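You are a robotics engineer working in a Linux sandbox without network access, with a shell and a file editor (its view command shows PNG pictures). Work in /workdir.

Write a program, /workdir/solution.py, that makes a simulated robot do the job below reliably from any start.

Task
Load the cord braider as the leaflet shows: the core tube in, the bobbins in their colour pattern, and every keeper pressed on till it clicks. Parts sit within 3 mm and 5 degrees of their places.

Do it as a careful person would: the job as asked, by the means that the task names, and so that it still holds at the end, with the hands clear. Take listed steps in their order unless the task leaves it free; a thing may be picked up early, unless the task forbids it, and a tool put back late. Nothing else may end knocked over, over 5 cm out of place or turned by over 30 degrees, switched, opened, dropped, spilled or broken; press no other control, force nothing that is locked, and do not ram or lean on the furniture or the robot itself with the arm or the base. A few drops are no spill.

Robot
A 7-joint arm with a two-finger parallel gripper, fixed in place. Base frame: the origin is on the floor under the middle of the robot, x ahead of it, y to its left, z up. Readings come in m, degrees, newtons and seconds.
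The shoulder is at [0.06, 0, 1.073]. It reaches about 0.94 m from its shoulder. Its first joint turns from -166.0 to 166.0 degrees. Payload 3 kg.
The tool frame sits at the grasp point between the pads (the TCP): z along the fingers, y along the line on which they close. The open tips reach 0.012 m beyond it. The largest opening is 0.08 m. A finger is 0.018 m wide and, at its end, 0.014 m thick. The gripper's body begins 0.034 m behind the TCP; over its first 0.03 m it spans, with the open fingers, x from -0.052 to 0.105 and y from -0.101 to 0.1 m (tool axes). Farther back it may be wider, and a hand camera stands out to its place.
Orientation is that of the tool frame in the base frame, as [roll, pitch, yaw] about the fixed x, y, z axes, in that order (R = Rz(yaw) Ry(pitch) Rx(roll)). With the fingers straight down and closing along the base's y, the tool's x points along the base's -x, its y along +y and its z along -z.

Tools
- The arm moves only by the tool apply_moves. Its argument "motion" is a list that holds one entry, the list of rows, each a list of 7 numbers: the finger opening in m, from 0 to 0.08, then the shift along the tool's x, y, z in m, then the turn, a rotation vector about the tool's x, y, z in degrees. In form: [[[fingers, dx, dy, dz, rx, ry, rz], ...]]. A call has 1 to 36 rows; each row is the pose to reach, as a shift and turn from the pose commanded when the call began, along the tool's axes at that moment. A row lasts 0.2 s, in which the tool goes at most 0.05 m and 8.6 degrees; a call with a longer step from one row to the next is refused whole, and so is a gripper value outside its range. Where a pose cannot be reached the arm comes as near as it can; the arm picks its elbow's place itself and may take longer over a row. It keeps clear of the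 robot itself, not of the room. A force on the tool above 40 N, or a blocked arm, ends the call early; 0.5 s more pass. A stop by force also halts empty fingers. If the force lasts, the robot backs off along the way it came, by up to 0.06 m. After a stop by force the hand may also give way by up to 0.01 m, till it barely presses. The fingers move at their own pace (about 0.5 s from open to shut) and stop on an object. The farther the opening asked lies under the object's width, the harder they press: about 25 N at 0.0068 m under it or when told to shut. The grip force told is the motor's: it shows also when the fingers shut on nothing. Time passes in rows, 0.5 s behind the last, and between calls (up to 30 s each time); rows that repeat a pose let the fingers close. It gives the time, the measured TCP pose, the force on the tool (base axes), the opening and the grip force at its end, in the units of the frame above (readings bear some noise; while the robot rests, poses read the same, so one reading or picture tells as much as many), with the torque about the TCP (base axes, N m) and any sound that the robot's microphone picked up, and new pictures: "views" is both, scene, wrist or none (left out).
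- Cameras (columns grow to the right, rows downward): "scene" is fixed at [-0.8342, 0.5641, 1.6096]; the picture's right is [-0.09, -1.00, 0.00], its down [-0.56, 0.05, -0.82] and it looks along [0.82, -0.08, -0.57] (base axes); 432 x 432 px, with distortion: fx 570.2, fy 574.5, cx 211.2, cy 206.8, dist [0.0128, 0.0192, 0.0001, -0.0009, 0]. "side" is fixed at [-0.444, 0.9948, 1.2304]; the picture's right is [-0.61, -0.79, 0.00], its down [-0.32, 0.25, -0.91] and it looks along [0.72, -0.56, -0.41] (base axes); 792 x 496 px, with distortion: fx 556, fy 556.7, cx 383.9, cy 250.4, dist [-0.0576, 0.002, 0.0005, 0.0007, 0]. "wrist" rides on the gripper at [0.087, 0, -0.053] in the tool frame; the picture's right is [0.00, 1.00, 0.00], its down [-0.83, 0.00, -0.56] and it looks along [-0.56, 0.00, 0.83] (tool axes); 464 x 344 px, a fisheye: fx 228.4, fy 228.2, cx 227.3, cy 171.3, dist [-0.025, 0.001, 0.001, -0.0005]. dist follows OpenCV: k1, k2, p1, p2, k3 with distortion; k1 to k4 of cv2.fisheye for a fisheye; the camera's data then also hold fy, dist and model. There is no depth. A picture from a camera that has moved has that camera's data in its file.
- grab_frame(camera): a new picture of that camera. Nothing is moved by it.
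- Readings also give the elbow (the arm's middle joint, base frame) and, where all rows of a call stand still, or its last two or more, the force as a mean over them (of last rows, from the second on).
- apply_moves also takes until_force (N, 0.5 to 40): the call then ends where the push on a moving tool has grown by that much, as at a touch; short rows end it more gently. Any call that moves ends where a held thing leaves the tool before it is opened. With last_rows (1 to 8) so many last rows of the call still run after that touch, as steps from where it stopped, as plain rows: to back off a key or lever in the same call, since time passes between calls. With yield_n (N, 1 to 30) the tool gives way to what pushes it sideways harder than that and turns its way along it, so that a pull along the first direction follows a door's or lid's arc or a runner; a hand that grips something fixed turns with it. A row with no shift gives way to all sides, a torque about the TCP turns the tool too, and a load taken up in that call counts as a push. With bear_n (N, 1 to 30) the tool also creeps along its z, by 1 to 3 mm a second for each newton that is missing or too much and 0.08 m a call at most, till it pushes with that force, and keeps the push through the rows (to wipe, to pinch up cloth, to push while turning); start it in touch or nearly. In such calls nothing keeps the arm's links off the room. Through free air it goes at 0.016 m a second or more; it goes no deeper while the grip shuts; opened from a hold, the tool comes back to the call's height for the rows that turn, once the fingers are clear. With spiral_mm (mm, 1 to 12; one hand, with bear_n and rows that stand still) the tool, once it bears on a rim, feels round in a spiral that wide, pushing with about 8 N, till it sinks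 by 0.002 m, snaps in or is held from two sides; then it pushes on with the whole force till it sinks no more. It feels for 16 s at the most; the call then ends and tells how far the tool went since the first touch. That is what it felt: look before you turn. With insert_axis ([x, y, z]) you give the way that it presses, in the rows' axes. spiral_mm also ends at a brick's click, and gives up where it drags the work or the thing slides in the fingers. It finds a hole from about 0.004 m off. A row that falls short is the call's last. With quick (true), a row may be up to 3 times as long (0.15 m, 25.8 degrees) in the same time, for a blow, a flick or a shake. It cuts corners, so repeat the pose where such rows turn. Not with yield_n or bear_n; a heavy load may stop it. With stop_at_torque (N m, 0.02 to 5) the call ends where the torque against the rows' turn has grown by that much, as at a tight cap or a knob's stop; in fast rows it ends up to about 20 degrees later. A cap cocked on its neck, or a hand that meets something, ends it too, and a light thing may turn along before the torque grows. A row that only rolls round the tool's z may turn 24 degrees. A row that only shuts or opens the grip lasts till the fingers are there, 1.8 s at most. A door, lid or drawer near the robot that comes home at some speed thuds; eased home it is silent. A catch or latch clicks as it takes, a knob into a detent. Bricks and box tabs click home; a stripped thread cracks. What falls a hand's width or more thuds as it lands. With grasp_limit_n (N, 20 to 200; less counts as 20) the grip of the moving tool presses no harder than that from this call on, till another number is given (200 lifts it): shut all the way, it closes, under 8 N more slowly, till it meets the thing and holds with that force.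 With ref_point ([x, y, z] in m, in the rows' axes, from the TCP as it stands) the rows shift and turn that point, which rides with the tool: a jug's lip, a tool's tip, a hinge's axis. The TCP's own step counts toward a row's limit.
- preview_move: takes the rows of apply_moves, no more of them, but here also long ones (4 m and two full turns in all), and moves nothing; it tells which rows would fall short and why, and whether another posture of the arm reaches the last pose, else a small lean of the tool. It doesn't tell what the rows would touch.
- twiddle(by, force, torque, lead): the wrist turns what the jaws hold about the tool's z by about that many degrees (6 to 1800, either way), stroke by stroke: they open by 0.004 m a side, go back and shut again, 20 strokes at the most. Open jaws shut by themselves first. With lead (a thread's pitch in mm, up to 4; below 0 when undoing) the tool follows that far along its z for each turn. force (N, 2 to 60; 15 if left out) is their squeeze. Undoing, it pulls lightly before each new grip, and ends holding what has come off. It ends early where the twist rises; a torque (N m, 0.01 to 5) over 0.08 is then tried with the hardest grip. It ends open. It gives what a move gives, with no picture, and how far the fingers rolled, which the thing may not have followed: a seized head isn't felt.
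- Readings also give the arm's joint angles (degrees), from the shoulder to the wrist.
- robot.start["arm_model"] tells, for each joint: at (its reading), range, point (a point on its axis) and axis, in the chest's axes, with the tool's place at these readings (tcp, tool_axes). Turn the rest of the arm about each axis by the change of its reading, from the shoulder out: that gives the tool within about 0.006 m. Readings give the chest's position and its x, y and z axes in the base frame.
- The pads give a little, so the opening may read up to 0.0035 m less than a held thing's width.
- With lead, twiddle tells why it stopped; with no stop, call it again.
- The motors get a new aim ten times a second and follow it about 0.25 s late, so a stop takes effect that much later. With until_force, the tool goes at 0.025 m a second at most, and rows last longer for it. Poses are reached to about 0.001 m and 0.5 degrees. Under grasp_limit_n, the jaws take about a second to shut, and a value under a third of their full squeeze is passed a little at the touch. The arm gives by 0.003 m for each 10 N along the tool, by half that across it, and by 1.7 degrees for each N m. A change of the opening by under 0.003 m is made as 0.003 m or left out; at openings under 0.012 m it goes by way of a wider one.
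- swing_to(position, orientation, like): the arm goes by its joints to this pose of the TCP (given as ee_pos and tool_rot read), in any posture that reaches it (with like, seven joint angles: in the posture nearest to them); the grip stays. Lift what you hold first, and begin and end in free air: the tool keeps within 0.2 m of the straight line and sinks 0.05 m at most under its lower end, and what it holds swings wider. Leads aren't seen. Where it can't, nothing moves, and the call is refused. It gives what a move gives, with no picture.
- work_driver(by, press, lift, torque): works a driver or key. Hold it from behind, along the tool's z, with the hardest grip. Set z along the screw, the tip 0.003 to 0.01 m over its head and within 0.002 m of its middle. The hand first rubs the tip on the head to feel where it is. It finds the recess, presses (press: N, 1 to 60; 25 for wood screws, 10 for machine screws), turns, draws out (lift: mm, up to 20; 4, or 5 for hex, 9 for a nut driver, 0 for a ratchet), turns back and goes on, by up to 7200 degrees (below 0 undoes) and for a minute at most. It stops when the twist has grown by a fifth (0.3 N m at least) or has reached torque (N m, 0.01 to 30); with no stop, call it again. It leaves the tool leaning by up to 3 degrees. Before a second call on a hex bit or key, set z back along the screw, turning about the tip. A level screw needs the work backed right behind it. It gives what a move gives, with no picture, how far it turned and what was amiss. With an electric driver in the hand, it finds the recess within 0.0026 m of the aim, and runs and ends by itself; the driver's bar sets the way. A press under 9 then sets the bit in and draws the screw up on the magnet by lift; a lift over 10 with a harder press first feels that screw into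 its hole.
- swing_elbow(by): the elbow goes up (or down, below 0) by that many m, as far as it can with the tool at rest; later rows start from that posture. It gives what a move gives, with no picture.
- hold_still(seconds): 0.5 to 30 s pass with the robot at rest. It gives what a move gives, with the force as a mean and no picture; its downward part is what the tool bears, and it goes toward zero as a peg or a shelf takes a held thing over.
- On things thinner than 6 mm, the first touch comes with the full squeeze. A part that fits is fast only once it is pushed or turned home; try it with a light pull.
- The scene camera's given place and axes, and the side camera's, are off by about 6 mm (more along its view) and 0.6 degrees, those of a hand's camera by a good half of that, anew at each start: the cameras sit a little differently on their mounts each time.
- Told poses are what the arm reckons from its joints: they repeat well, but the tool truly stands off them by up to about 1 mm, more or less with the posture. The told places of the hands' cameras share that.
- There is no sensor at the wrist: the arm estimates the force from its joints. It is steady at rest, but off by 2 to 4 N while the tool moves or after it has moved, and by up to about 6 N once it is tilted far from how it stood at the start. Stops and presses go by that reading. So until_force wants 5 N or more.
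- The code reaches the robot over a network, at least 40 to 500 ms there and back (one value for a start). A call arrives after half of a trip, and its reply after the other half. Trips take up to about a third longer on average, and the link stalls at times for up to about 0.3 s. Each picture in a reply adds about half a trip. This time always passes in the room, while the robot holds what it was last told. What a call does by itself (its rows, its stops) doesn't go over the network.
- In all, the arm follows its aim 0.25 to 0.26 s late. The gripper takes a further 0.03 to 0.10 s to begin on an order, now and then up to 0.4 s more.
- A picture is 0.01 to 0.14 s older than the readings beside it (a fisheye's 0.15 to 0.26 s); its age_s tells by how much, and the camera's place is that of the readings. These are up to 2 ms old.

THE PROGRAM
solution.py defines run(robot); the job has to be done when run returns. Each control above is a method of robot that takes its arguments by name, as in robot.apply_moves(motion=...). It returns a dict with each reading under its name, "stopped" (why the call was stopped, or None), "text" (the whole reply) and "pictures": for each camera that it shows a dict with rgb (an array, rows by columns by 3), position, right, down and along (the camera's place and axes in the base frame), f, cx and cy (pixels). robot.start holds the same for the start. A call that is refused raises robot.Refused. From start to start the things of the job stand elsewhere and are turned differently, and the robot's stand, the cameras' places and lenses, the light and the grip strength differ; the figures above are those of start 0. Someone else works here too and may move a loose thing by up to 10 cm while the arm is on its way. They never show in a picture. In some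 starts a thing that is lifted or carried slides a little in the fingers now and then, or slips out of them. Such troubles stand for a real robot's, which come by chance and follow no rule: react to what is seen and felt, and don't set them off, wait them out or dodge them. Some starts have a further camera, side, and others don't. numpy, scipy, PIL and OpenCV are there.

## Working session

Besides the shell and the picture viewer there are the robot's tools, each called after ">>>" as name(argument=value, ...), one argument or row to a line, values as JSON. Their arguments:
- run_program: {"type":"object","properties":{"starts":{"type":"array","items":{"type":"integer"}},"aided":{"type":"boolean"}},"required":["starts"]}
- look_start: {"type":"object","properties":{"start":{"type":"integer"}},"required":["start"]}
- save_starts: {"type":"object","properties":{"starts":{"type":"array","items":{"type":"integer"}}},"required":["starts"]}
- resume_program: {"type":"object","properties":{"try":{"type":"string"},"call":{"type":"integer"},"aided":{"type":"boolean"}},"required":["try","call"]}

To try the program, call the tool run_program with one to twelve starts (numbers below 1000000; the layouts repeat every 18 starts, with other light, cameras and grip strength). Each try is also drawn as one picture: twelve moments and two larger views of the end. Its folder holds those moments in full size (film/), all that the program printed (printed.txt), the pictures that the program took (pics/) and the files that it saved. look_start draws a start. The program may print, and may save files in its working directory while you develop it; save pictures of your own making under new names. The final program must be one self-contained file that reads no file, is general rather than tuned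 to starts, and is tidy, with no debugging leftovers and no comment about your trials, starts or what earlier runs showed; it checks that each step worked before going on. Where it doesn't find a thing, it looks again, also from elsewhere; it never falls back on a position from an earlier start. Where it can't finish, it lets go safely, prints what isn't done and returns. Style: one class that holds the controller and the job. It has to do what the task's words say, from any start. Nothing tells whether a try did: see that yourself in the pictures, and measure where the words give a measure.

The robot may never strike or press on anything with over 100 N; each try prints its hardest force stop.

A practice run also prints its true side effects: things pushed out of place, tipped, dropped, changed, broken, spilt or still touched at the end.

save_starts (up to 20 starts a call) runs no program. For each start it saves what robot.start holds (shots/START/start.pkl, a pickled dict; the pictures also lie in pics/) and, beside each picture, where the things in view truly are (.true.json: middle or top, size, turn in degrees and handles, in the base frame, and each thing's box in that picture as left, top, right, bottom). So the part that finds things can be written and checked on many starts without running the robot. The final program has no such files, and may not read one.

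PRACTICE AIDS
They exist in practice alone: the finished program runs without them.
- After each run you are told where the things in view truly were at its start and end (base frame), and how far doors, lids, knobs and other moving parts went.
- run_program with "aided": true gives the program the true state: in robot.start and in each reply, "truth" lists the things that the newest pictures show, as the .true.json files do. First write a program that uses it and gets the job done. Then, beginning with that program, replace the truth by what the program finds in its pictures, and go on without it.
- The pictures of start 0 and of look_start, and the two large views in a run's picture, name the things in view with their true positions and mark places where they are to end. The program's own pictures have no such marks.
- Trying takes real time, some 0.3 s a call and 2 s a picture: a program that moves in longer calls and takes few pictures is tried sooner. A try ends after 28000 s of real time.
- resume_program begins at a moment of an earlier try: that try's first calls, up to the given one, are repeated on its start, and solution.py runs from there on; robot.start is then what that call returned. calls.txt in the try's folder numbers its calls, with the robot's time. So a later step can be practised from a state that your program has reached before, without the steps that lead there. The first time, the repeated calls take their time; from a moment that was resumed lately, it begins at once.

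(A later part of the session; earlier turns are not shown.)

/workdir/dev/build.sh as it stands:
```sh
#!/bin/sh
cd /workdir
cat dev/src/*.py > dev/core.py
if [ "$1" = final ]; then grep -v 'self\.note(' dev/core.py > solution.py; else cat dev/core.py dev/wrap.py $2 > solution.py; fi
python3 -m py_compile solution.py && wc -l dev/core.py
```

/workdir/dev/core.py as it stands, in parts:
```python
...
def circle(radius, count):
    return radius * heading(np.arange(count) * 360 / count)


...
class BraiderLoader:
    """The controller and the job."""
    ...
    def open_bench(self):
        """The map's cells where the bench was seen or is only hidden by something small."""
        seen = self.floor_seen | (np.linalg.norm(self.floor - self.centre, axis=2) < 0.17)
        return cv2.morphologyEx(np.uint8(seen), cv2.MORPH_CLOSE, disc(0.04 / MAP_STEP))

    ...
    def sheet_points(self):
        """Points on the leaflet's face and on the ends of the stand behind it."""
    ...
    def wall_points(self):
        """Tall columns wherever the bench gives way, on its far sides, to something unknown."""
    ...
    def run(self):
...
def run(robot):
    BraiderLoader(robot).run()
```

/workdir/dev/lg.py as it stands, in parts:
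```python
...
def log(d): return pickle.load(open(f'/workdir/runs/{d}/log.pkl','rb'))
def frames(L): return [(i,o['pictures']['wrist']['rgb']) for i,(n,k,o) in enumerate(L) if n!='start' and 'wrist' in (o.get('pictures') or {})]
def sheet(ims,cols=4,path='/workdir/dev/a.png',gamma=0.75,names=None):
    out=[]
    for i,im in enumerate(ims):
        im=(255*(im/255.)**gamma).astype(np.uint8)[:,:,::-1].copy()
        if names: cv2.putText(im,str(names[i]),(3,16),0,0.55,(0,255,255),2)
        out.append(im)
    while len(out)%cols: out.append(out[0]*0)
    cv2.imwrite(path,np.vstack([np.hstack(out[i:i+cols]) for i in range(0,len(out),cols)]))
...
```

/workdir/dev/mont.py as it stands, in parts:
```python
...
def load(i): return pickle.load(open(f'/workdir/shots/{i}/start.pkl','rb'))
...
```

View /workdir/runs/021_start53/film.png

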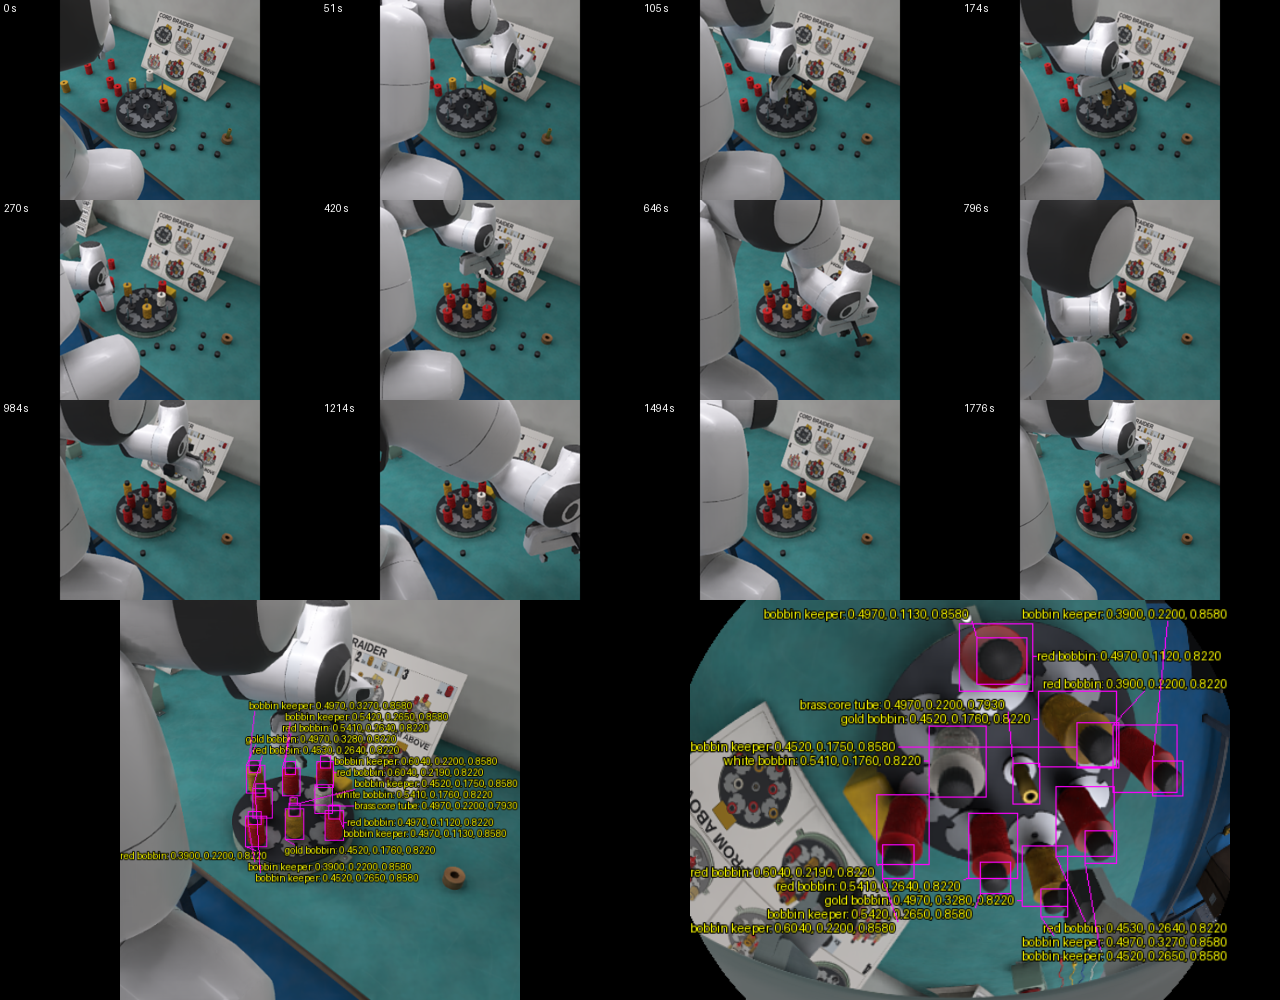

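```bash
cd /workdir/dev && cat > t26.py <<'EOF'
# map of the job state at a call: python3 t26.py RUN CALL
from lg import *
import core as C, sys, os, subprocess
d,call=sys.argv[1],int(sys.argv[2]); f=f'state_{d}_{call}.pkl'
if not os.path.exists(f): subprocess.run(['python3','resume.py',d,str(call)])
C.BraiderLoader.note=lambda *a:None
j=object.__new__(C.BraiderLoader); vars(j).update(pickle.load(open(f,'rb')))
if __name__=='__main__':
    im=np.zeros((*j.floor_seen.shape,3),np.uint8); im[j.open_bench()>0]=(60,90,60); im[j.floor_seen]=(90,160,90)
    S=4; im=cv2.resize(im,None,fx=S,fy=S,interpolation=cv2.INTER_NEAREST)
    px=lambda p:tuple(np.round(((np.array(p)[:2]-j.floor[0,0,:2])/C.MAP_STEP+.5)*S).astype(int)[::-1].tolist())
    for p in j.wall_points(): cv2.circle(im,px(p),1,(0,0,255),-1)
    for p in j.sheet_points(): cv2.circle(im,px(p),1,(255,255,255),-1)
    for p in j.parts: cv2.circle(im,px(p.middle),5,(0,255,255),1)
    cv2.circle(im,px(j.centre),int(13*S),(255,200,0),1); cv2.circle(im,px(j.shoulder),8,(255,0,255),-1)
    L=log(d)
    for i in range(call-3,call+4):
        if 'ee_pos' in L[i][2]: cv2.circle(im,px(L[i][2]['ee_pos']),4,(255,128,0),-1); cv2.circle(im,px(L[i][2]['elbow']),4,(255,128,255),1)
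    cv2.imwrite('a.png',im[::-1,::-1])
EOF
OMP_NUM_THREADS=1 python3 t26.py 021_start53 595; python3 - <<'EOF'
from lg import *
L=log('021_start53')
for i in [*range(446,453),*range(593,598),*range(978,986)]:
    n,k,o=L[i]
    print(i,n,o.get('ee_pos'),o.get('tool_rot'),o.get('joint angles'),o.get('elbow'),o.get('wrist_force'),o.get('text','')[:160] if n=='preview_move' else len(k.get('motion',[[]])[0]))
for i in (430,433,436,439,442,445): print(i,L[i][2]['text'][:260])
print(L[449][2]['text'][:400])
F=dict(frames(L)); ids=[i for i in F if 585<i<612][:4]+[i for i in F if 975<i<992][:4]; sheet([F[i] for i in ids],4,path='/workdir/dev/b.png',names=ids)
EOF
```

```text
1496 dev/core.py
replayed to 595 
446 apply_moves [0.3354, 0.0976, 0.8399] [-179.9, 0.1, -95.1] [58.1, -12.4, -49.6, 173.7, -33.7, 17.0, -43.1] [0.1051, -0.0459, 1.3931] [0.2, 0.5, 0.2] 11
447 grab_frame None None None None None 0
448 apply_moves [0.3348, 0.0985, 0.8399] [179.8, -0.2, -90.8] [59.0, -12.6, -50.1, 173.5, -33.9, 17.8, -47.0] [0.1051, -0.0469, 1.393] [1.0, 1.0, 0.2] 2
449 apply_moves [0.3351, 0.0975, 0.8107] [-179.7, -0.1, -90.4] [95.2, -2.1, -81.9, 173.8, -20.4, 6.6, -56.1] [0.1409, 0.0071, 1.3889] [0.4, 0.0, -1.0] 3
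450 apply_moves [0.3351, 0.097, 0.8095] [-179.7, -0.1, -90.4] [101.9, -1.5, -87.3, 174.0, -16.0, 6.1, -59.1] [0.141, 0.0129, 1.3889] [0.4, -0.4, -0.6] 7
451 apply_moves [0.3351, 0.0969, 0.8094] [-179.7, -0.1, -90.4] [102.2, -1.4, -87.5, 174.0, -15.5, 6.0, -59.5] [0.141, 0.0129, 1.3889] [0.6, -0.2, -0.4] 3
452 apply_moves [0.3351, 0.0969, 0.8094] [-179.7, -0.1, -90.4] [102.2, -1.4, -87.5, 174.0, -15.5, 6.0, -59.5] [0.141, 0.0129, 1.3889] [0.4, -0.1, -0.3] 3
593 apply_moves [0.7192, -0.0385, 0.9636] [-180.0, -10.1, -13.2] [-3.0, 21.3, -0.1, 109.0, -2.7, 39.8, -168.0] [0.2521, -0.0099, 1.3368] [0.2, -1.0, -0.4] 21
594 grab_frame None None None None None 0
595 preview_move None None None None None every row is in reach
596 apply_moves [0.3562, -0.3152, 1.0837] [179.0, -10.5, -56.6] [-26.6, -27.2, -18.2, 145.7, -14.9, 51.2, -158.5] [-0.0181, 0.0102, 1.3898] [0.2, 1.1, -0.8] 27
597 preview_move None None None None None every row is in reach
978 apply_moves [0.3557, -0.3151, 0.9626] [179.8, -10.0, 67.8] [-25.9, -8.9, -23.7, 144.9, 7.4, 47.9, 57.9] [0.069, -0.0409, 1.397] [0.3, 0.2, -1.1] 26
979 grab_frame None None None None None 0
980 preview_move None None None None None every row is in reach
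981 apply_moves [0.3841, -0.3064, 1.139] [179.9, -10.1, 70.1] [-25.6, -18.6, -19.1, 126.8, 3.4, 74.9, 65.2] [0.0237, -0.0131, 1.3968] [1.1, -0.5, -0.3] 18
982 preview_move None None None None None every row is in reach
983 apply_moves [0.4419, -0.305, 1.1661] [179.9, -10.4, 74.1] [-22.9, -11.0, -17.8, 115.8, 6.3, 78.9, 64.2] [0.066, -0.0298, 1.398] [0.2, -1.5, -0.6] 18
984 preview_move None None None None None every row is in reach
985 apply_moves [0.6217, -0.3076, 0.9623] [-180.0, -9.9, 85.7] [-19.1, 25.2, -13.4, 100.0, 16.6, 61.1, 54.0] [0.249, -0.086, 1.325] [1.0, -0.2, -0.3] 15
430 would fall short: row 13, 14, 15 (row 13: joint 4 at its end (1 is at the shoulder); short by 0.026 m and 0.0 degrees; another posture of the arm reaches the last pose)
433 would fall short: row 14 (row 14: joint 4 at its end (1 is at the shoulder); short by 0.026 m and 0.0 degrees; another posture of the arm reaches the last pose)
436 would fall short: row 25, 26, 27 (row 25: joint 4 at its end (1 is at the shoulder); short by 0.026 m and 0.0 degrees; another posture of the arm reaches the last pose)
439 would fall short: row 17 (row 17: joint 4 at its end (1 is at the shoulder); short by 0.025 m and 0.0 degrees; another posture of the arm reaches the last pose)
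442 would fall short: row 27, 28, 29 (row 27: joint 4 at its end (1 is at the shoulder); short by 0.026 m and 0.0 degrees; another posture of the arm reaches the last pose)
445 every row is in reach
t: 800.3
ee_pos: [0.3351, 0.0975, 0.8107]
tool_rot: [-179.7, -0.1, -90.4]
wrist_force: [0.4, 0.0, -1.0]
torque: [0.03, 0.11, 0.14]
opening: 0.0329
finger_force: 0.2
joint angles: [95.2, -2.1, -81.9, 173.8, -20.4, 6.6, -56.1]
elbow: [0.1409, 0.0071, 1.3889]
out of reach, approached as far as the arm can: row 1 (row 1: joint 4 at its end (1 is at the shoulder); short by 0.009 m and 0.0 degrees)
join
```

View /workdir/dev/a.png

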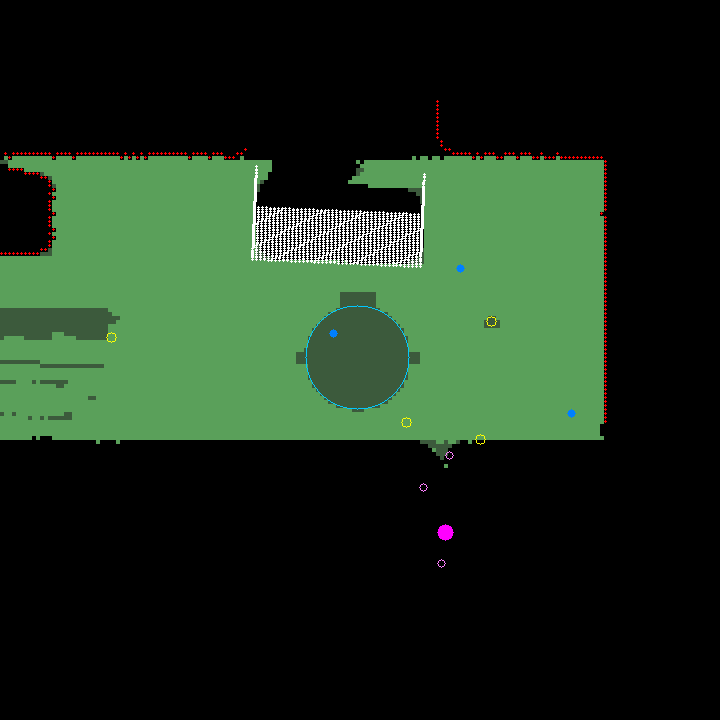

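```bash
cd /workdir && cat dev/src/a_head.py dev/src/b_geo.py dev/src/c_arm.py
```

```text
"""Loads a cord braider as its leaflet shows: the core tube, the bobbins, the keepers.

Lengths are in metres, angles in degrees. A pose of the hand is (x, y, z, yaw, pitch): the jaws
close level, the hand's camera looks along yaw, and pitch tips the fingers that way. "North" is
the side of the braider with the yellow drive box, which is on top in the leaflet's plan view.
"""
from contextlib import suppress
from types import SimpleNamespace as Record

import cv2
import numpy as np
from scipy.spatial import cKDTree
from scipy.spatial.transform import Rotation

UP = np.array([0.0, 0.0, 1.0])

# The braider. Heights count from the top of its eight horn gears.
BENCH_GUESS = 0.74
GEARS_OVER_BENCH = 0.0433
GEAR_RING, GEAR_RADIUS, GEAR_HOLE = 0.085, 0.0312, 0.0037
DECK_RADIUS = 0.130
BUSH_RADIUS, BUSH_TOP, BUSH_FLOOR = 0.0148, 0.0044, -0.0253
SPINDLE_RINGS, SPINDLE_RADIUS, SPINDLE_TOP = (0.1075, 0.0625), 0.004, 0.077
CARRIER_RADIUS, CARRIER_TOP = 0.0173, 0.0127
DRIVE_BOX = ((0.115, -0.04, -GEARS_OVER_BENCH), (0.164, 0.04, -0.002))
LUGS = [((-0.011, y, -GEARS_OVER_BENCH), (0.011, y + 0.022, -0.035)) for y in (-0.152, 0.13)]
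COMPASS = ("north", "north-west", "west", "south-west", "south", "south-east", "east", "north-east")

# The leaflet, an A3 sheet that leans back on the bench.
SHEET_WIDTH, SHEET_HEIGHT, SHEET_LEAN = 0.42, 0.297, 26
PLAN_VIEW = (-0.072, 0.063)  # from the sheet's lower right corner

# What a pixel shows.
OTHER, BENCH, RED, YELLOW, WOOD, GREY, BLIND = range(7)

# The loose things: the labels of their pixels, their shape, how far above the middle they are
# gripped, and from how much of a slant they still settle when let go.
BOBBIN = dict(radius=0.0176, length=0.0522, rounding=0.0002, grip_height=0.018, steady=12)
KINDS = {
    "holder": Record(labels=[WOOD, YELLOW], radius=0.02, length=0.02, rounding=0.001),
    "tube": Record(name="core tube", labels=[YELLOW], radius=0.007, length=0.07, rounding=0.001,
                   grip_height=0.034, steady=2),
    "red": Record(name="red bobbin", labels=[RED], **BOBBIN),
    "gold": Record(name="gold bobbin", labels=[YELLOW], **BOBBIN),
    "white": Record(name="white bobbin", labels=[GREY], **BOBBIN),
    "keeper": Record(name="keeper", labels=[GREY], radius=0.0103, length=0.0168, rounding=0.0015,
                     grip_height=0.0074, steady=22),
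}
# The shares of an outline that have to be in view, on an edge, of the part's colour within, and
# of the bench's without.
EVIDENCE = {"any": (0.55, 0.6, 0.7, 0.4), "holder": (0.55, 0.45, 0.7, 0.4),
            "tube": (0.75, 0.6, 0.5, 0.6)}
UPRIGHT, LYING, UPSIDE_DOWN = range(3)
KEEPER_DEPTH = 0.010

# Places to look over the bench from: north and west of the braider, and the view's turn from north.
LOOKOUTS = ((0.1, -0.3, -60), (-0.03, -0.33, 0), (0.12, 0, 180), (0.1, 0.3, 90), (-0.03, 0.35, 0))
MAP_STEP, SEARCH_STEP = 0.01, 0.0025

# The robot.
OPEN, FINGER_WIDTH, FINGER_TIP, FINGER_BOXES = 0.08, 0.018, 0.012, 4
CAMERA_PLACE = np.array([0.087, 0.0, -0.053])
WRIST_BEHIND, WRIST_ASIDE, WRIST_RADIUS, WRIST_REACH = 0.207, 0.088, 0.062, 0.712
TWISTS = np.arange(-105, 196, 5.0)  # of the hand, from looking straight away from the shoulder
ROW_SHIFT, ROW_TURN, ROWS_PER_CALL = 0.04, 7.5, 36

# How the hand works. A pose's cost is a length: the room that would make up for its drawbacks.
TOUCH = 8  # newtons
ROOM_NEEDED, ROOM_WANTED, TRAVEL_ROOM, TIP_ROOM = 0.002, 0.008, 0.012, 0.0025
GRIP_SHIFTS = np.array([(0, 0, 0), (5, 0, 0), (-5, 0, 0), (0, 8, 0), (0, -8, 0),
                        (11, 0, 7), (-11, 0, 7)]) / 1000  # ahead, aside and up
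RELEASE_GAP, HOVER = 0.008, 0.01
ATTEMPTS = 16


def heading(angle):
    """The level unit vector at this angle from the base's x."""
    a = np.radians(angle)
    return np.stack([np.cos(a), np.sin(a), 0 * a], -1)


def direction(vector):
    """The angle of a vector's level part from the base's x."""
    return np.degrees(np.arctan2(vector[1], vector[0]))


def unit(vectors):
    return vectors / (np.linalg.norm(vectors, axis=-1, keepdims=True) + 1e-12)


def without(things, others):
    return [thing for thing in things if all(thing is not other for other in others)]


def nearest_first(parts, point):
    return sorted(parts, key=lambda part: np.linalg.norm(part.middle - point))


def tool_axes(yaw, pitch):
    turn = Rotation.from_euler("yz", np.stack([-pitch, yaw], -1), degrees=True)
    return turn.as_matrix() * [-1, 1, -1]


def grid(*axes):
    return np.stack(np.meshgrid(*axes, indexing="ij"), -1)


def box_points(low, high, spacing):
    axes = [np.linspace(a, b, 2 + int((b - a) / spacing)) for a, b in zip(low, high)]
    return grid(*axes).reshape(-1, 3)


def circle(radius, count):
    return radius * heading(np.arange(count) * 360 / count)


def column_points(radius, bottom, top, spacing=0.005):
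    """Points on the side and the top of an upright cylinder."""
    rings = [(radius, z) for z in np.linspace(bottom, top, 2 + int((top - bottom) / 0.01))]
    rings += [(r, top) for r in np.arange(radius - 0.012, 0, -0.012)]
    return np.vstack([circle(r, max(8, int(6.3 * r / spacing))) + z * UP for r, z in rings])


def hand_boxes(opening):
    """The fingers, the body, its fittings and the camera as (low, high) corners in tool axes."""
    gap = opening / 2
    boxes = []
    for low, high in (((-0.009, gap, -0.008), (0.009, gap + 0.015, 0.012)),
                      ((-0.0105, gap + 0.003, -0.034), (0.0105, gap + 0.027, -0.008))):
        boxes += [(low, high), ((low[0], -high[1], low[2]), (high[0], -low[1], high[2]))]
    return np.array(boxes + [((-0.022, -0.102, -0.060), (0.022, 0.102, -0.034)),
                             ((-0.032, -0.102, -0.100), (0.032, 0.102, -0.060)),
                             ((-0.053, -0.018, -0.085), (-0.020, 0.018, -0.042)),
                             ((0.072, -0.018, -0.090), (0.113, 0.018, -0.045)),
                             ((0.030, -0.008, -0.100), (0.080, 0.008, -0.068)),
                             ((-0.045, -0.092, -0.160), (0.045, 0.102, -0.100)),
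                             ((-0.046, -0.046, -0.270), (0.046, 0.046, -0.160))])


def lowest(boxes, tool):
    """The height of these boxes' lowest corner over the grasp point, for given tool axes."""
    return (boxes * tool[..., 2, None, None, :]).min(-2).sum(-1).min(-1)


def raised(pose, height):
    return pose + [0, 0, height, 0, 0]


def alike(poses, pose, angle=20, distance=0.03):
    """Whether poses are turned much like this one and lie about above or below it."""
    turns = np.abs((poses[..., 3:] - pose[3:] + 180) % 360 - 180).max(-1)
    return (turns < angle) & (np.linalg.norm(poses[..., :2] - pose[:2], axis=-1) < distance)


def told_camera(picture):
    axes = Rotation.from_matrix([picture["right"], picture["down"], picture["along"]]).as_matrix()
    fisheye = picture.get("model") == "fisheye"
    bend = picture.get("dist", [0, 0])
    return Record(rgb=picture["rgb"], eye=np.array(picture["position"], float), axes=axes,
                  f=np.array([picture["f"], picture.get("fy", picture["f"])]),
                  c=np.array([picture["cx"], picture["cy"]]), fisheye=fisheye,
                  k=np.array(bend[:4 if fisheye else 2], float))


def adjusted(cam, change):
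    """The camera after a shift (3), a turn (3) and a change of f, cx, cy and k1."""
    new = Record(**vars(cam))
    new.eye = cam.eye + change[:3] @ cam.axes
    new.axes = Rotation.from_rotvec(-change[3:6], degrees=True).as_matrix() @ cam.axes
    new.f, new.c, new.k = cam.f + change[6], cam.c + change[7:9], cam.k.copy()
    new.k[0] += change[9]
    return new


def project(cam, points):
    q = (points - cam.eye) @ cam.axes.T
    off_axis = np.hypot(q[..., 0], q[..., 1]) + 1e-12
    a = np.arctan2(off_axis, q[..., 2])
    a = np.minimum(a, 1.4) if cam.fisheye else np.tan(np.minimum(a, 0.9))
    bent = a * np.polyval([*cam.k[::-1], 1], a * a)
    return q[..., :2] * (bent / off_axis)[..., None] * cam.f + cam.c


def sample(image, pixels, outside=0):
    """The image's values at these pixel positions, an array of rows or of rows and columns."""
    where = np.atleast_3d(pixels.T).T.astype(np.float32)
    values = cv2.remap(image, where, None, cv2.INTER_LINEAR, borderValue=(outside,) * 3)
    return values if pixels.ndim == 3 else values[0]


def silhouettes(cam, solids, margin=0):
    """A mask of the pixels that these convex solids, each given by points, cover."""
    mask = np.zeros(cam.rgb.shape[:2], np.uint8)
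    for points in solids:
        corners = np.round(project(cam, points) * 16).astype(np.int32)
        cv2.fillConvexPoly(mask, cv2.convexHull(corners), 1, shift=4)
    return cv2.dilate(mask, disc(margin)) > 0


def disc(radius):
    steps = np.arange(-int(radius), int(radius) + 1)
    return (np.hypot(*np.meshgrid(steps, steps)) <= radius + 0.01).astype(np.uint8)


def correlate(image, template, mask):
    """Normalised correlation with a masked template, at each pixel of the image."""
    count = mask.sum()
    template = (template - (template * mask).sum() / count) * mask
    total, squares = cv2.filter2D(image, -1, mask), cv2.filter2D(image * image, -1, mask)
    spread = np.sqrt(np.maximum(squares - total * total / count, 0) + 0.01 * count)
    return cv2.filter2D(image, -1, template / np.linalg.norm(template)) / spread


def gear_template(turn, step):
    """The bright gears on the dark deck seen from above, and the mask of the deck."""
    count = int(DECK_RADIUS / step)
    offsets = grid(*[np.arange(-count, count + 1) * step] * 2)
    gears = GEAR_RING * heading(turn + 45 * np.arange(8))[:, :2]
    bright = np.linalg.norm(offsets[:, :, None] - gears, axis=3).min(2) < GEAR_RADIUS - 0.001
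    deck = np.linalg.norm(offsets, axis=2) < DECK_RADIUS - 0.002
    return cv2.GaussianBlur(bright.astype(np.float32), (0, 0), 0.8), deck.astype(np.float32)


def plan_template(scale, step):
    """The printed plan view: grey gears on a dark deck on white paper, and its mask."""
    gears, deck = (np.pad(layer, 6) for layer in gear_template(0, step / scale))
    return 1 - deck + 0.5 * gears, np.float32(disc(len(deck) // 2))


def gear_rims():
    """Points on the braider's sharp edges, and the way from bright to dark at each."""
    points, ways = [circle(BUSH_RADIUS, 24) + BUSH_TOP * UP], [circle(1, 24)]
    between_notches = (np.arange(16, 75, 6) + 90 * np.arange(4)[:, None]).ravel()
    for angle in 45 * np.arange(8):
        rim, hole = heading(angle + between_notches), circle(1, 8)
        middle = GEAR_RING * heading(angle)
        points += [middle + GEAR_RADIUS * rim, middle + GEAR_HOLE * hole]
        ways += [rim, -hole]
    return np.vstack(points), np.vstack(ways)


def edge_normals(cam, points, ways):
    """Unit normals in the picture of level edges, on the side that the ways point to."""
    pixels = project(cam, points)
    along = project(cam, points + 1e-4 * np.cross(UP, ways)) - pixels
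    normals = unit(along[:, ::-1] * [1, -1])
    across = project(cam, points + 1e-4 * ways) - pixels
    return normals * np.sign((across * normals).sum(1))[:, None]


def find_edges(image, pixels, normals, reach):
    """Where a grey image falls most, or a colour image changes most, along each normal."""
    steps = np.arange(-reach - 1, reach + 1.01, 0.5)
    values = sample(image, pixels[:, None] + steps[:, None] * normals[:, None])
    fall = values[:, :-2] - values[:, 2:]
    if fall.ndim == 3:
        fall = np.linalg.norm(fall, axis=2)
    peak = np.clip(fall.argmax(1), 1, fall.shape[1] - 2)
    before, at, after = (fall[np.arange(len(fall)), peak + i] for i in (-1, 0, 1))
    fraction = np.clip((before - after) / (2 * (before - 2 * at + after) - 1e-9), -1, 1)
    edges = pixels + (steps[peak + 1] + fraction / 2)[:, None] * normals
    return edges, np.where((at >= before) & (at >= after), at, 0)


def edge_equations(model, x, edges, normals, tolerance):
    """Robust normal equations for a step of x that brings the pixels model(x) onto the edges."""
    pixels = model(x)
    miss = ((edges - pixels) * normals).sum(1)
    slopes = np.stack([((model(x + d) - pixels) * normals).sum(1) / 0.01
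                       for d in 0.01 * np.eye(len(x))], 1)
    weights = 1 / (tolerance ** 2 + miss ** 2)
    return slopes.T @ (weights[:, None] * slopes), slopes.T @ (weights * miss), miss


def chroma(rgb):
    """Red over green and green over blue, as shares of the brightness."""
    r, g, b = np.moveaxis(np.float32(rgb), -1, 0)
    return np.stack([r - g, g - b], -1) / (r + g + b + 40)[..., None]


def labelled(rgb, bench_chroma=None):
    shares = chroma(rgb)
    red, yellow = np.moveaxis(shares, -1, 0)
    labels = np.full(red.shape, OTHER, np.uint8)
    labels[(np.abs(red) < 0.1) & (np.abs(yellow) < 0.07)] = GREY
    labels[red > 0.1] = RED
    labels[(red > 0.045) & (yellow > 0.3 * red + 0.03)] = WOOD
    labels[(yellow > 0.07) & (yellow > 1.25 * red) & (red > -0.1)] = YELLOW
    if bench_chroma is not None:
        labels[np.linalg.norm(shares - bench_chroma, axis=-1) < 0.075] = BENCH
    return labels


def labels_at(cam, points):
    return labels_under(cam, project(cam, points))


def labels_under(cam, pixels):
    columns, rows = np.moveaxis(np.round(pixels).astype(int), -1, 0)
    height, width = cam.labels.shape
    inside = (rows >= 0) & (rows < height) & (columns >= 0) & (columns < width)
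    return np.where(inside, cam.labels[rows % height, columns % width], BLIND)


def share(labels, *wanted):
    """How much of what can be seen here bears one of the wanted labels."""
    return np.isin(labels, wanted).sum() / max(1, (labels != BLIND).sum())


def part_points(kind, middle, axis=UP, shrink=0.0):
    """Points on the rims of a part, whose hull is its shape."""
    shape = KINDS[kind]
    radius, half, cut = shape.radius - shrink, shape.length / 2 - shrink, shape.rounding
    rings = zip((radius - cut, radius, radius, radius - cut), (-half, cut - half, half - cut, half))
    return middle + np.vstack([circle(r, 32) + z * UP for r, z in rings]) @ axes_along(axis)


def part_surface(part):
    shape = KINDS[part.kind]
    column = column_points(shape.radius, -shape.length / 2, shape.length / 2)
    return part.middle + column @ axes_along(part.axis)


def posture(axis):
    """UPRIGHT, LYING or UPSIDE_DOWN, for the axis that points to a part's top end."""
    return np.round(np.degrees(np.arccos(np.clip(axis[..., 2], -1, 1))) / 90)


def axes_turned(angle):
    return np.array([heading(angle), heading(angle + 90), UP])


def axes_along(axis):
    side = unit(np.cross(axis, [0.6, 0.6, 0.53]))
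    return np.array([side, np.cross(axis, side), axis])


def outline(cam, points, count=60):
    """Evenly spaced points on a convex solid's outline, and the outward normals in the picture."""
    pixels = project(cam, points)
    hull = cv2.convexHull(np.float32(pixels), returnPoints=False)[:, 0]
    loop = np.append(hull, hull[0])
    run = np.append(0, np.cumsum(np.linalg.norm(np.diff(pixels[loop], axis=0), axis=1)))
    stations = np.linspace(0, run[-1], count, endpoint=False)
    rim = np.stack([np.interp(stations, run, column) for column in points[loop].T], 1)
    pixels = project(cam, rim)
    along = np.roll(pixels, -1, 0) - np.roll(pixels, 1, 0)
    return rim, unit(along[:, ::-1] * [1, -1])


def fit_outline(cam, kind, middle, axis, shifts, turns=(), reaches=(3, 2, 2)):
    """Moves a part along the given shifts and turns until its outline lies on edges.

    Each shift and turn is as long as that error is likely to be. Gives the part with the share of
    its outline that lies on an edge, a merit for how closely, and the labels on either side of it.
    """
    shifts, turns = np.reshape(shifts, (-1, 3)), np.reshape(turns, (-1, 3))

    def placed(x):
        turn = Rotation.from_rotvec(x[len(shifts):] @ turns, degrees=True).as_matrix()
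        return middle + x[:len(shifts)] @ shifts, turn

    x = np.zeros(len(shifts) + len(turns))
    for reach in reaches:
        place, turn = placed(x)
        rim, normals = outline(cam, part_points(kind, place, turn @ axis))
        own = (rim - place) @ turn

        def model(x):
            place, turn = placed(x)
            return project(cam, place + own[sharp] @ turn.T)

        pixels = project(cam, rim)
        inside = labels_under(cam, 0.65 * pixels + 0.35 * pixels.mean(0))
        outside = labels_under(cam, pixels + 3 * normals)
        edges, strength = find_edges(cam.contrast, pixels, normals, reach)
        seen = (labels_under(cam, pixels) != BLIND) & (outside != BLIND)
        sharp = seen & (strength > 4)
        matrix, vector, miss = edge_equations(model, x, edges[sharp], normals[sharp], reach / 3)
        x += np.linalg.solve(matrix + np.eye(len(x)), vector - x)
    place, turn = placed(x)
    distance = np.linalg.norm(place - cam.eye)
    support = (np.abs(miss) < max(0.9, 0.001 * cam.f[0] / distance)).sum() / max(1, seen.sum())
    snugness = np.exp(-1.4 * miss ** 2).sum() / max(1, seen.sum())
    return Record(kind=kind, middle=place, axis=turn @ axis, range=distance, seen=seen.mean(),
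                  inside=inside, outside=outside, support=support, merit=(support + snugness) / 2)


class BraiderLoader:
    """The controller and the job."""

    def __init__(self, robot):
        self.robot = robot
        self.reading = robot.start
        self.grip = OPEN
        self.clicks = 0
        self.shoulder = np.add(robot.start["chest position"], robot.start["arm_model"]["point"][0])
        wrist = told_camera(robot.start["pictures"]["wrist"])
        self.camera_offset = wrist.axes @ (wrist.eye - robot.start["ee_pos"])
        self.correction, self.white_balance = np.zeros(10), np.ones(3, np.float32)
        self.centre = self.north = self.bench = self.bench_chroma = None
        self.sheet = self.floor = self.floor_seen = None
        self.parts, self.seats, self.mounted, self.held = [], [], [], None

    # Moving the arm

    def tool(self):
        """The measured place and axes of the tool."""
        axes = Rotation.from_euler("xyz", self.reading["tool_rot"], degrees=True).as_matrix()
        return np.array(self.reading["ee_pos"], float), axes

    def pose(self):
        place, axes = self.tool()
        yaw = direction(axes[:, 1]) - 90
        pitch = np.degrees(np.arctan2(axes[:, 2] @ heading(yaw), -axes[2, 2]))
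        return np.array([*place, yaw, pitch])

    def polar(self, pose):
        """A pose as radius and bearing from the shoulder, height, twist of the wrist and pitch."""
        x, y = pose[0] - self.shoulder[0], pose[1] - self.shoulder[1]
        bearing = direction((x, y))
        twist = (pose[3] - bearing + 135) % 360 - 135
        return np.array([np.hypot(x, y), bearing, pose[2], twist, pose[4]])

    def from_polar(self, radius, bearing, height, twist, pitch):
        x, y, _ = self.shoulder + radius * heading(bearing)
        return np.array([x, y, height, bearing + twist, pitch])

    def route(self, stops):
        """Poses a row apart that swing round the shoulder from stop to stop, pausing at each."""
        poses = []
        for a, b in zip(map(self.polar, stops[:-1]), map(self.polar, stops[1:])):
            d = b - a
            length = np.linalg.norm([d[0], np.radians(d[1]) * max(a[0], b[0]), d[2]])
            count = 1 + int(max(length / ROW_SHIFT, np.hypot(d[1] + d[3], d[4]) / ROW_TURN))
            poses += [self.from_polar(*step) for step in [*np.linspace(a, b, count + 1)[1:], b]]
        return np.array(poses)

    def rows(self, poses):
        place, axes = self.tool()
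        turns = [Rotation.from_matrix(axes.T @ tool_axes(*pose[3:])) for pose in poses]
        return [[self.grip, *((pose[:3] - place) @ axes), *turn.as_rotvec(degrees=True)]
                for pose, turn in zip(poses, turns)]

    def apply(self, rows, **options):
        self.reading = self.robot.apply_moves(motion=[np.array(rows, float).tolist()], **options)
        self.clicks += "snap" in str(self.reading.get("heard"))
        return not self.reading["stopped"]

    def move(self, *stops, **options):
        """Goes through the stops; tells whether it came to the last one unhindered."""
        poses = self.route([self.pose(), *stops])
        return all(self.apply(self.rows(poses[first:first + ROWS_PER_CALL]), **options)
                   for first in range(0, len(poses), ROWS_PER_CALL))

    def settle(self, pose):
        """Takes out what is left of the error at a pose in free air."""
        for _ in range(3):
            if np.linalg.norm((self.pose() - pose)[:3]) < 0.0004:
                break
            self.move(pose)
        return np.linalg.norm((self.pose() - pose)[:3]) < 0.002

    def nudge(self, shift, rows=1, **options):
        """Shifts the aim, whatever the load on the tool, and rests there for a steady force."""
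        steps = np.outer(np.r_[np.linspace(0, 1, rows + 1)[1:], 1, 1], shift @ self.tool()[1])
        return self.apply([[self.grip, *step, 0, 0, 0] for step in steps], **options)

    def force(self):
        return np.array(self.reading.get("mean force", self.reading["wrist_force"]))

        self.grip = opening
        self.nudge(np.zeros(3))

    def mend_posture(self):
        """Brings the elbow back on top, and wrist and shoulder back round if they have flipped."""
        radius, bearing, height, twist, pitch = self.polar(self.pose())
        aside = heading(bearing + 90) @ (self.reading["elbow"] - self.shoulder)
        if np.abs(self.reading["joint angles"])[[2, 4]].max() > 90:
            self.note("flipped", self.polar(self.pose()), self.reading["joint angles"])
            height = max(height, self.bench + 0.25)
            self.move(*[self.from_polar(r, bearing, height, twist, pitch)
                        for r in (radius, min(radius, 0.45))])
            self.note("  raised", self.polar(self.pose()), self.reading["joint angles"])
            goal = self.from_polar(0.42, bearing, self.bench + 0.32, 0, 0)
            turn = Rotation.from_matrix(tool_axes(*goal[3:])).as_euler("xyz", degrees=True)
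            with suppress(self.robot.Refused):
                self.reading = self.robot.swing_to(
                    position=goal[:3].tolist(), orientation=turn.tolist(),
                    like=[float(bearing), -20, 0, 140, 0, 60, 0])
            self.note("  swung", self.polar(self.pose()), self.reading["joint angles"], self.reading["stopped"])
        elif abs(aside) > 0.08 and abs(pitch) < 10:
            self.reading = self.robot.swing_elbow(by=0.2)
            self.note("elbow", aside, heading(bearing + 90) @ (self.reading["elbow"] - self.shoulder), self.reading["joint angles"])

    def reachable(self, stops):
        """Whether the arm says that it can follow the route through these stops."""
        poses = self.route([self.pose(), *stops])
        poses = poses[::-1][::1 + len(poses) // ROWS_PER_CALL][::-1]
        try:
            reply = self.robot.preview_move(motion=[np.array(self.rows(poses), float).tolist()])
        except self.robot.Refused:
            return False
        return "would fall short" not in reply

    # Pictures

    def snapshot(self):
        """A picture of the hand's camera, with the state of the hand."""
        shot = told_camera(self.robot.grab_frame(camera="wrist")["pictures"]["wrist"])
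        shot.place, shot.tool = self.tool()
        shot.eye = shot.place + self.camera_offset @ shot.axes
        shot.opening = self.reading["opening"]
        return shot

    def look_from(self, pose):
        self.move(pose)
        return self.snapshot()

    def developed(self, shot, hiding=()):
        """A shot with the camera corrected and its pixels labelled; solids may hide some."""
        cam = adjusted(shot, self.correction)
        smooth = cv2.GaussianBlur(cam.rgb * self.white_balance, (0, 0), 0.7)
        cam.contrast = smooth @ np.float32([[1, 0, 0.2], [-1, 1, 0.2], [0, -1, 0.2]])
        cam.brightness = smooth.mean(2)
        cam.labels = labelled(smooth, self.bench_chroma)
        hand = [box_points((low[0], y, low[2]), (high[0], min(y + 0.02, high[1]), high[2]), 0.01)
                for low, high in hand_boxes(shot.opening)[:6]
                for y in np.arange(low[1], high[1], 0.02)]
        rows, columns = np.indices(cam.labels.shape)
        cam.labels[np.hypot(columns - cam.c[0], rows - cam.c[1]) > cam.f[0]] = BLIND
        cam.labels[silhouettes(cam, [cam.place + box @ cam.tool.T for box in hand], 6)] = BLIND
        cam.labels[silhouettes(cam, hiding, 1)] = BLIND
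        return cam
```

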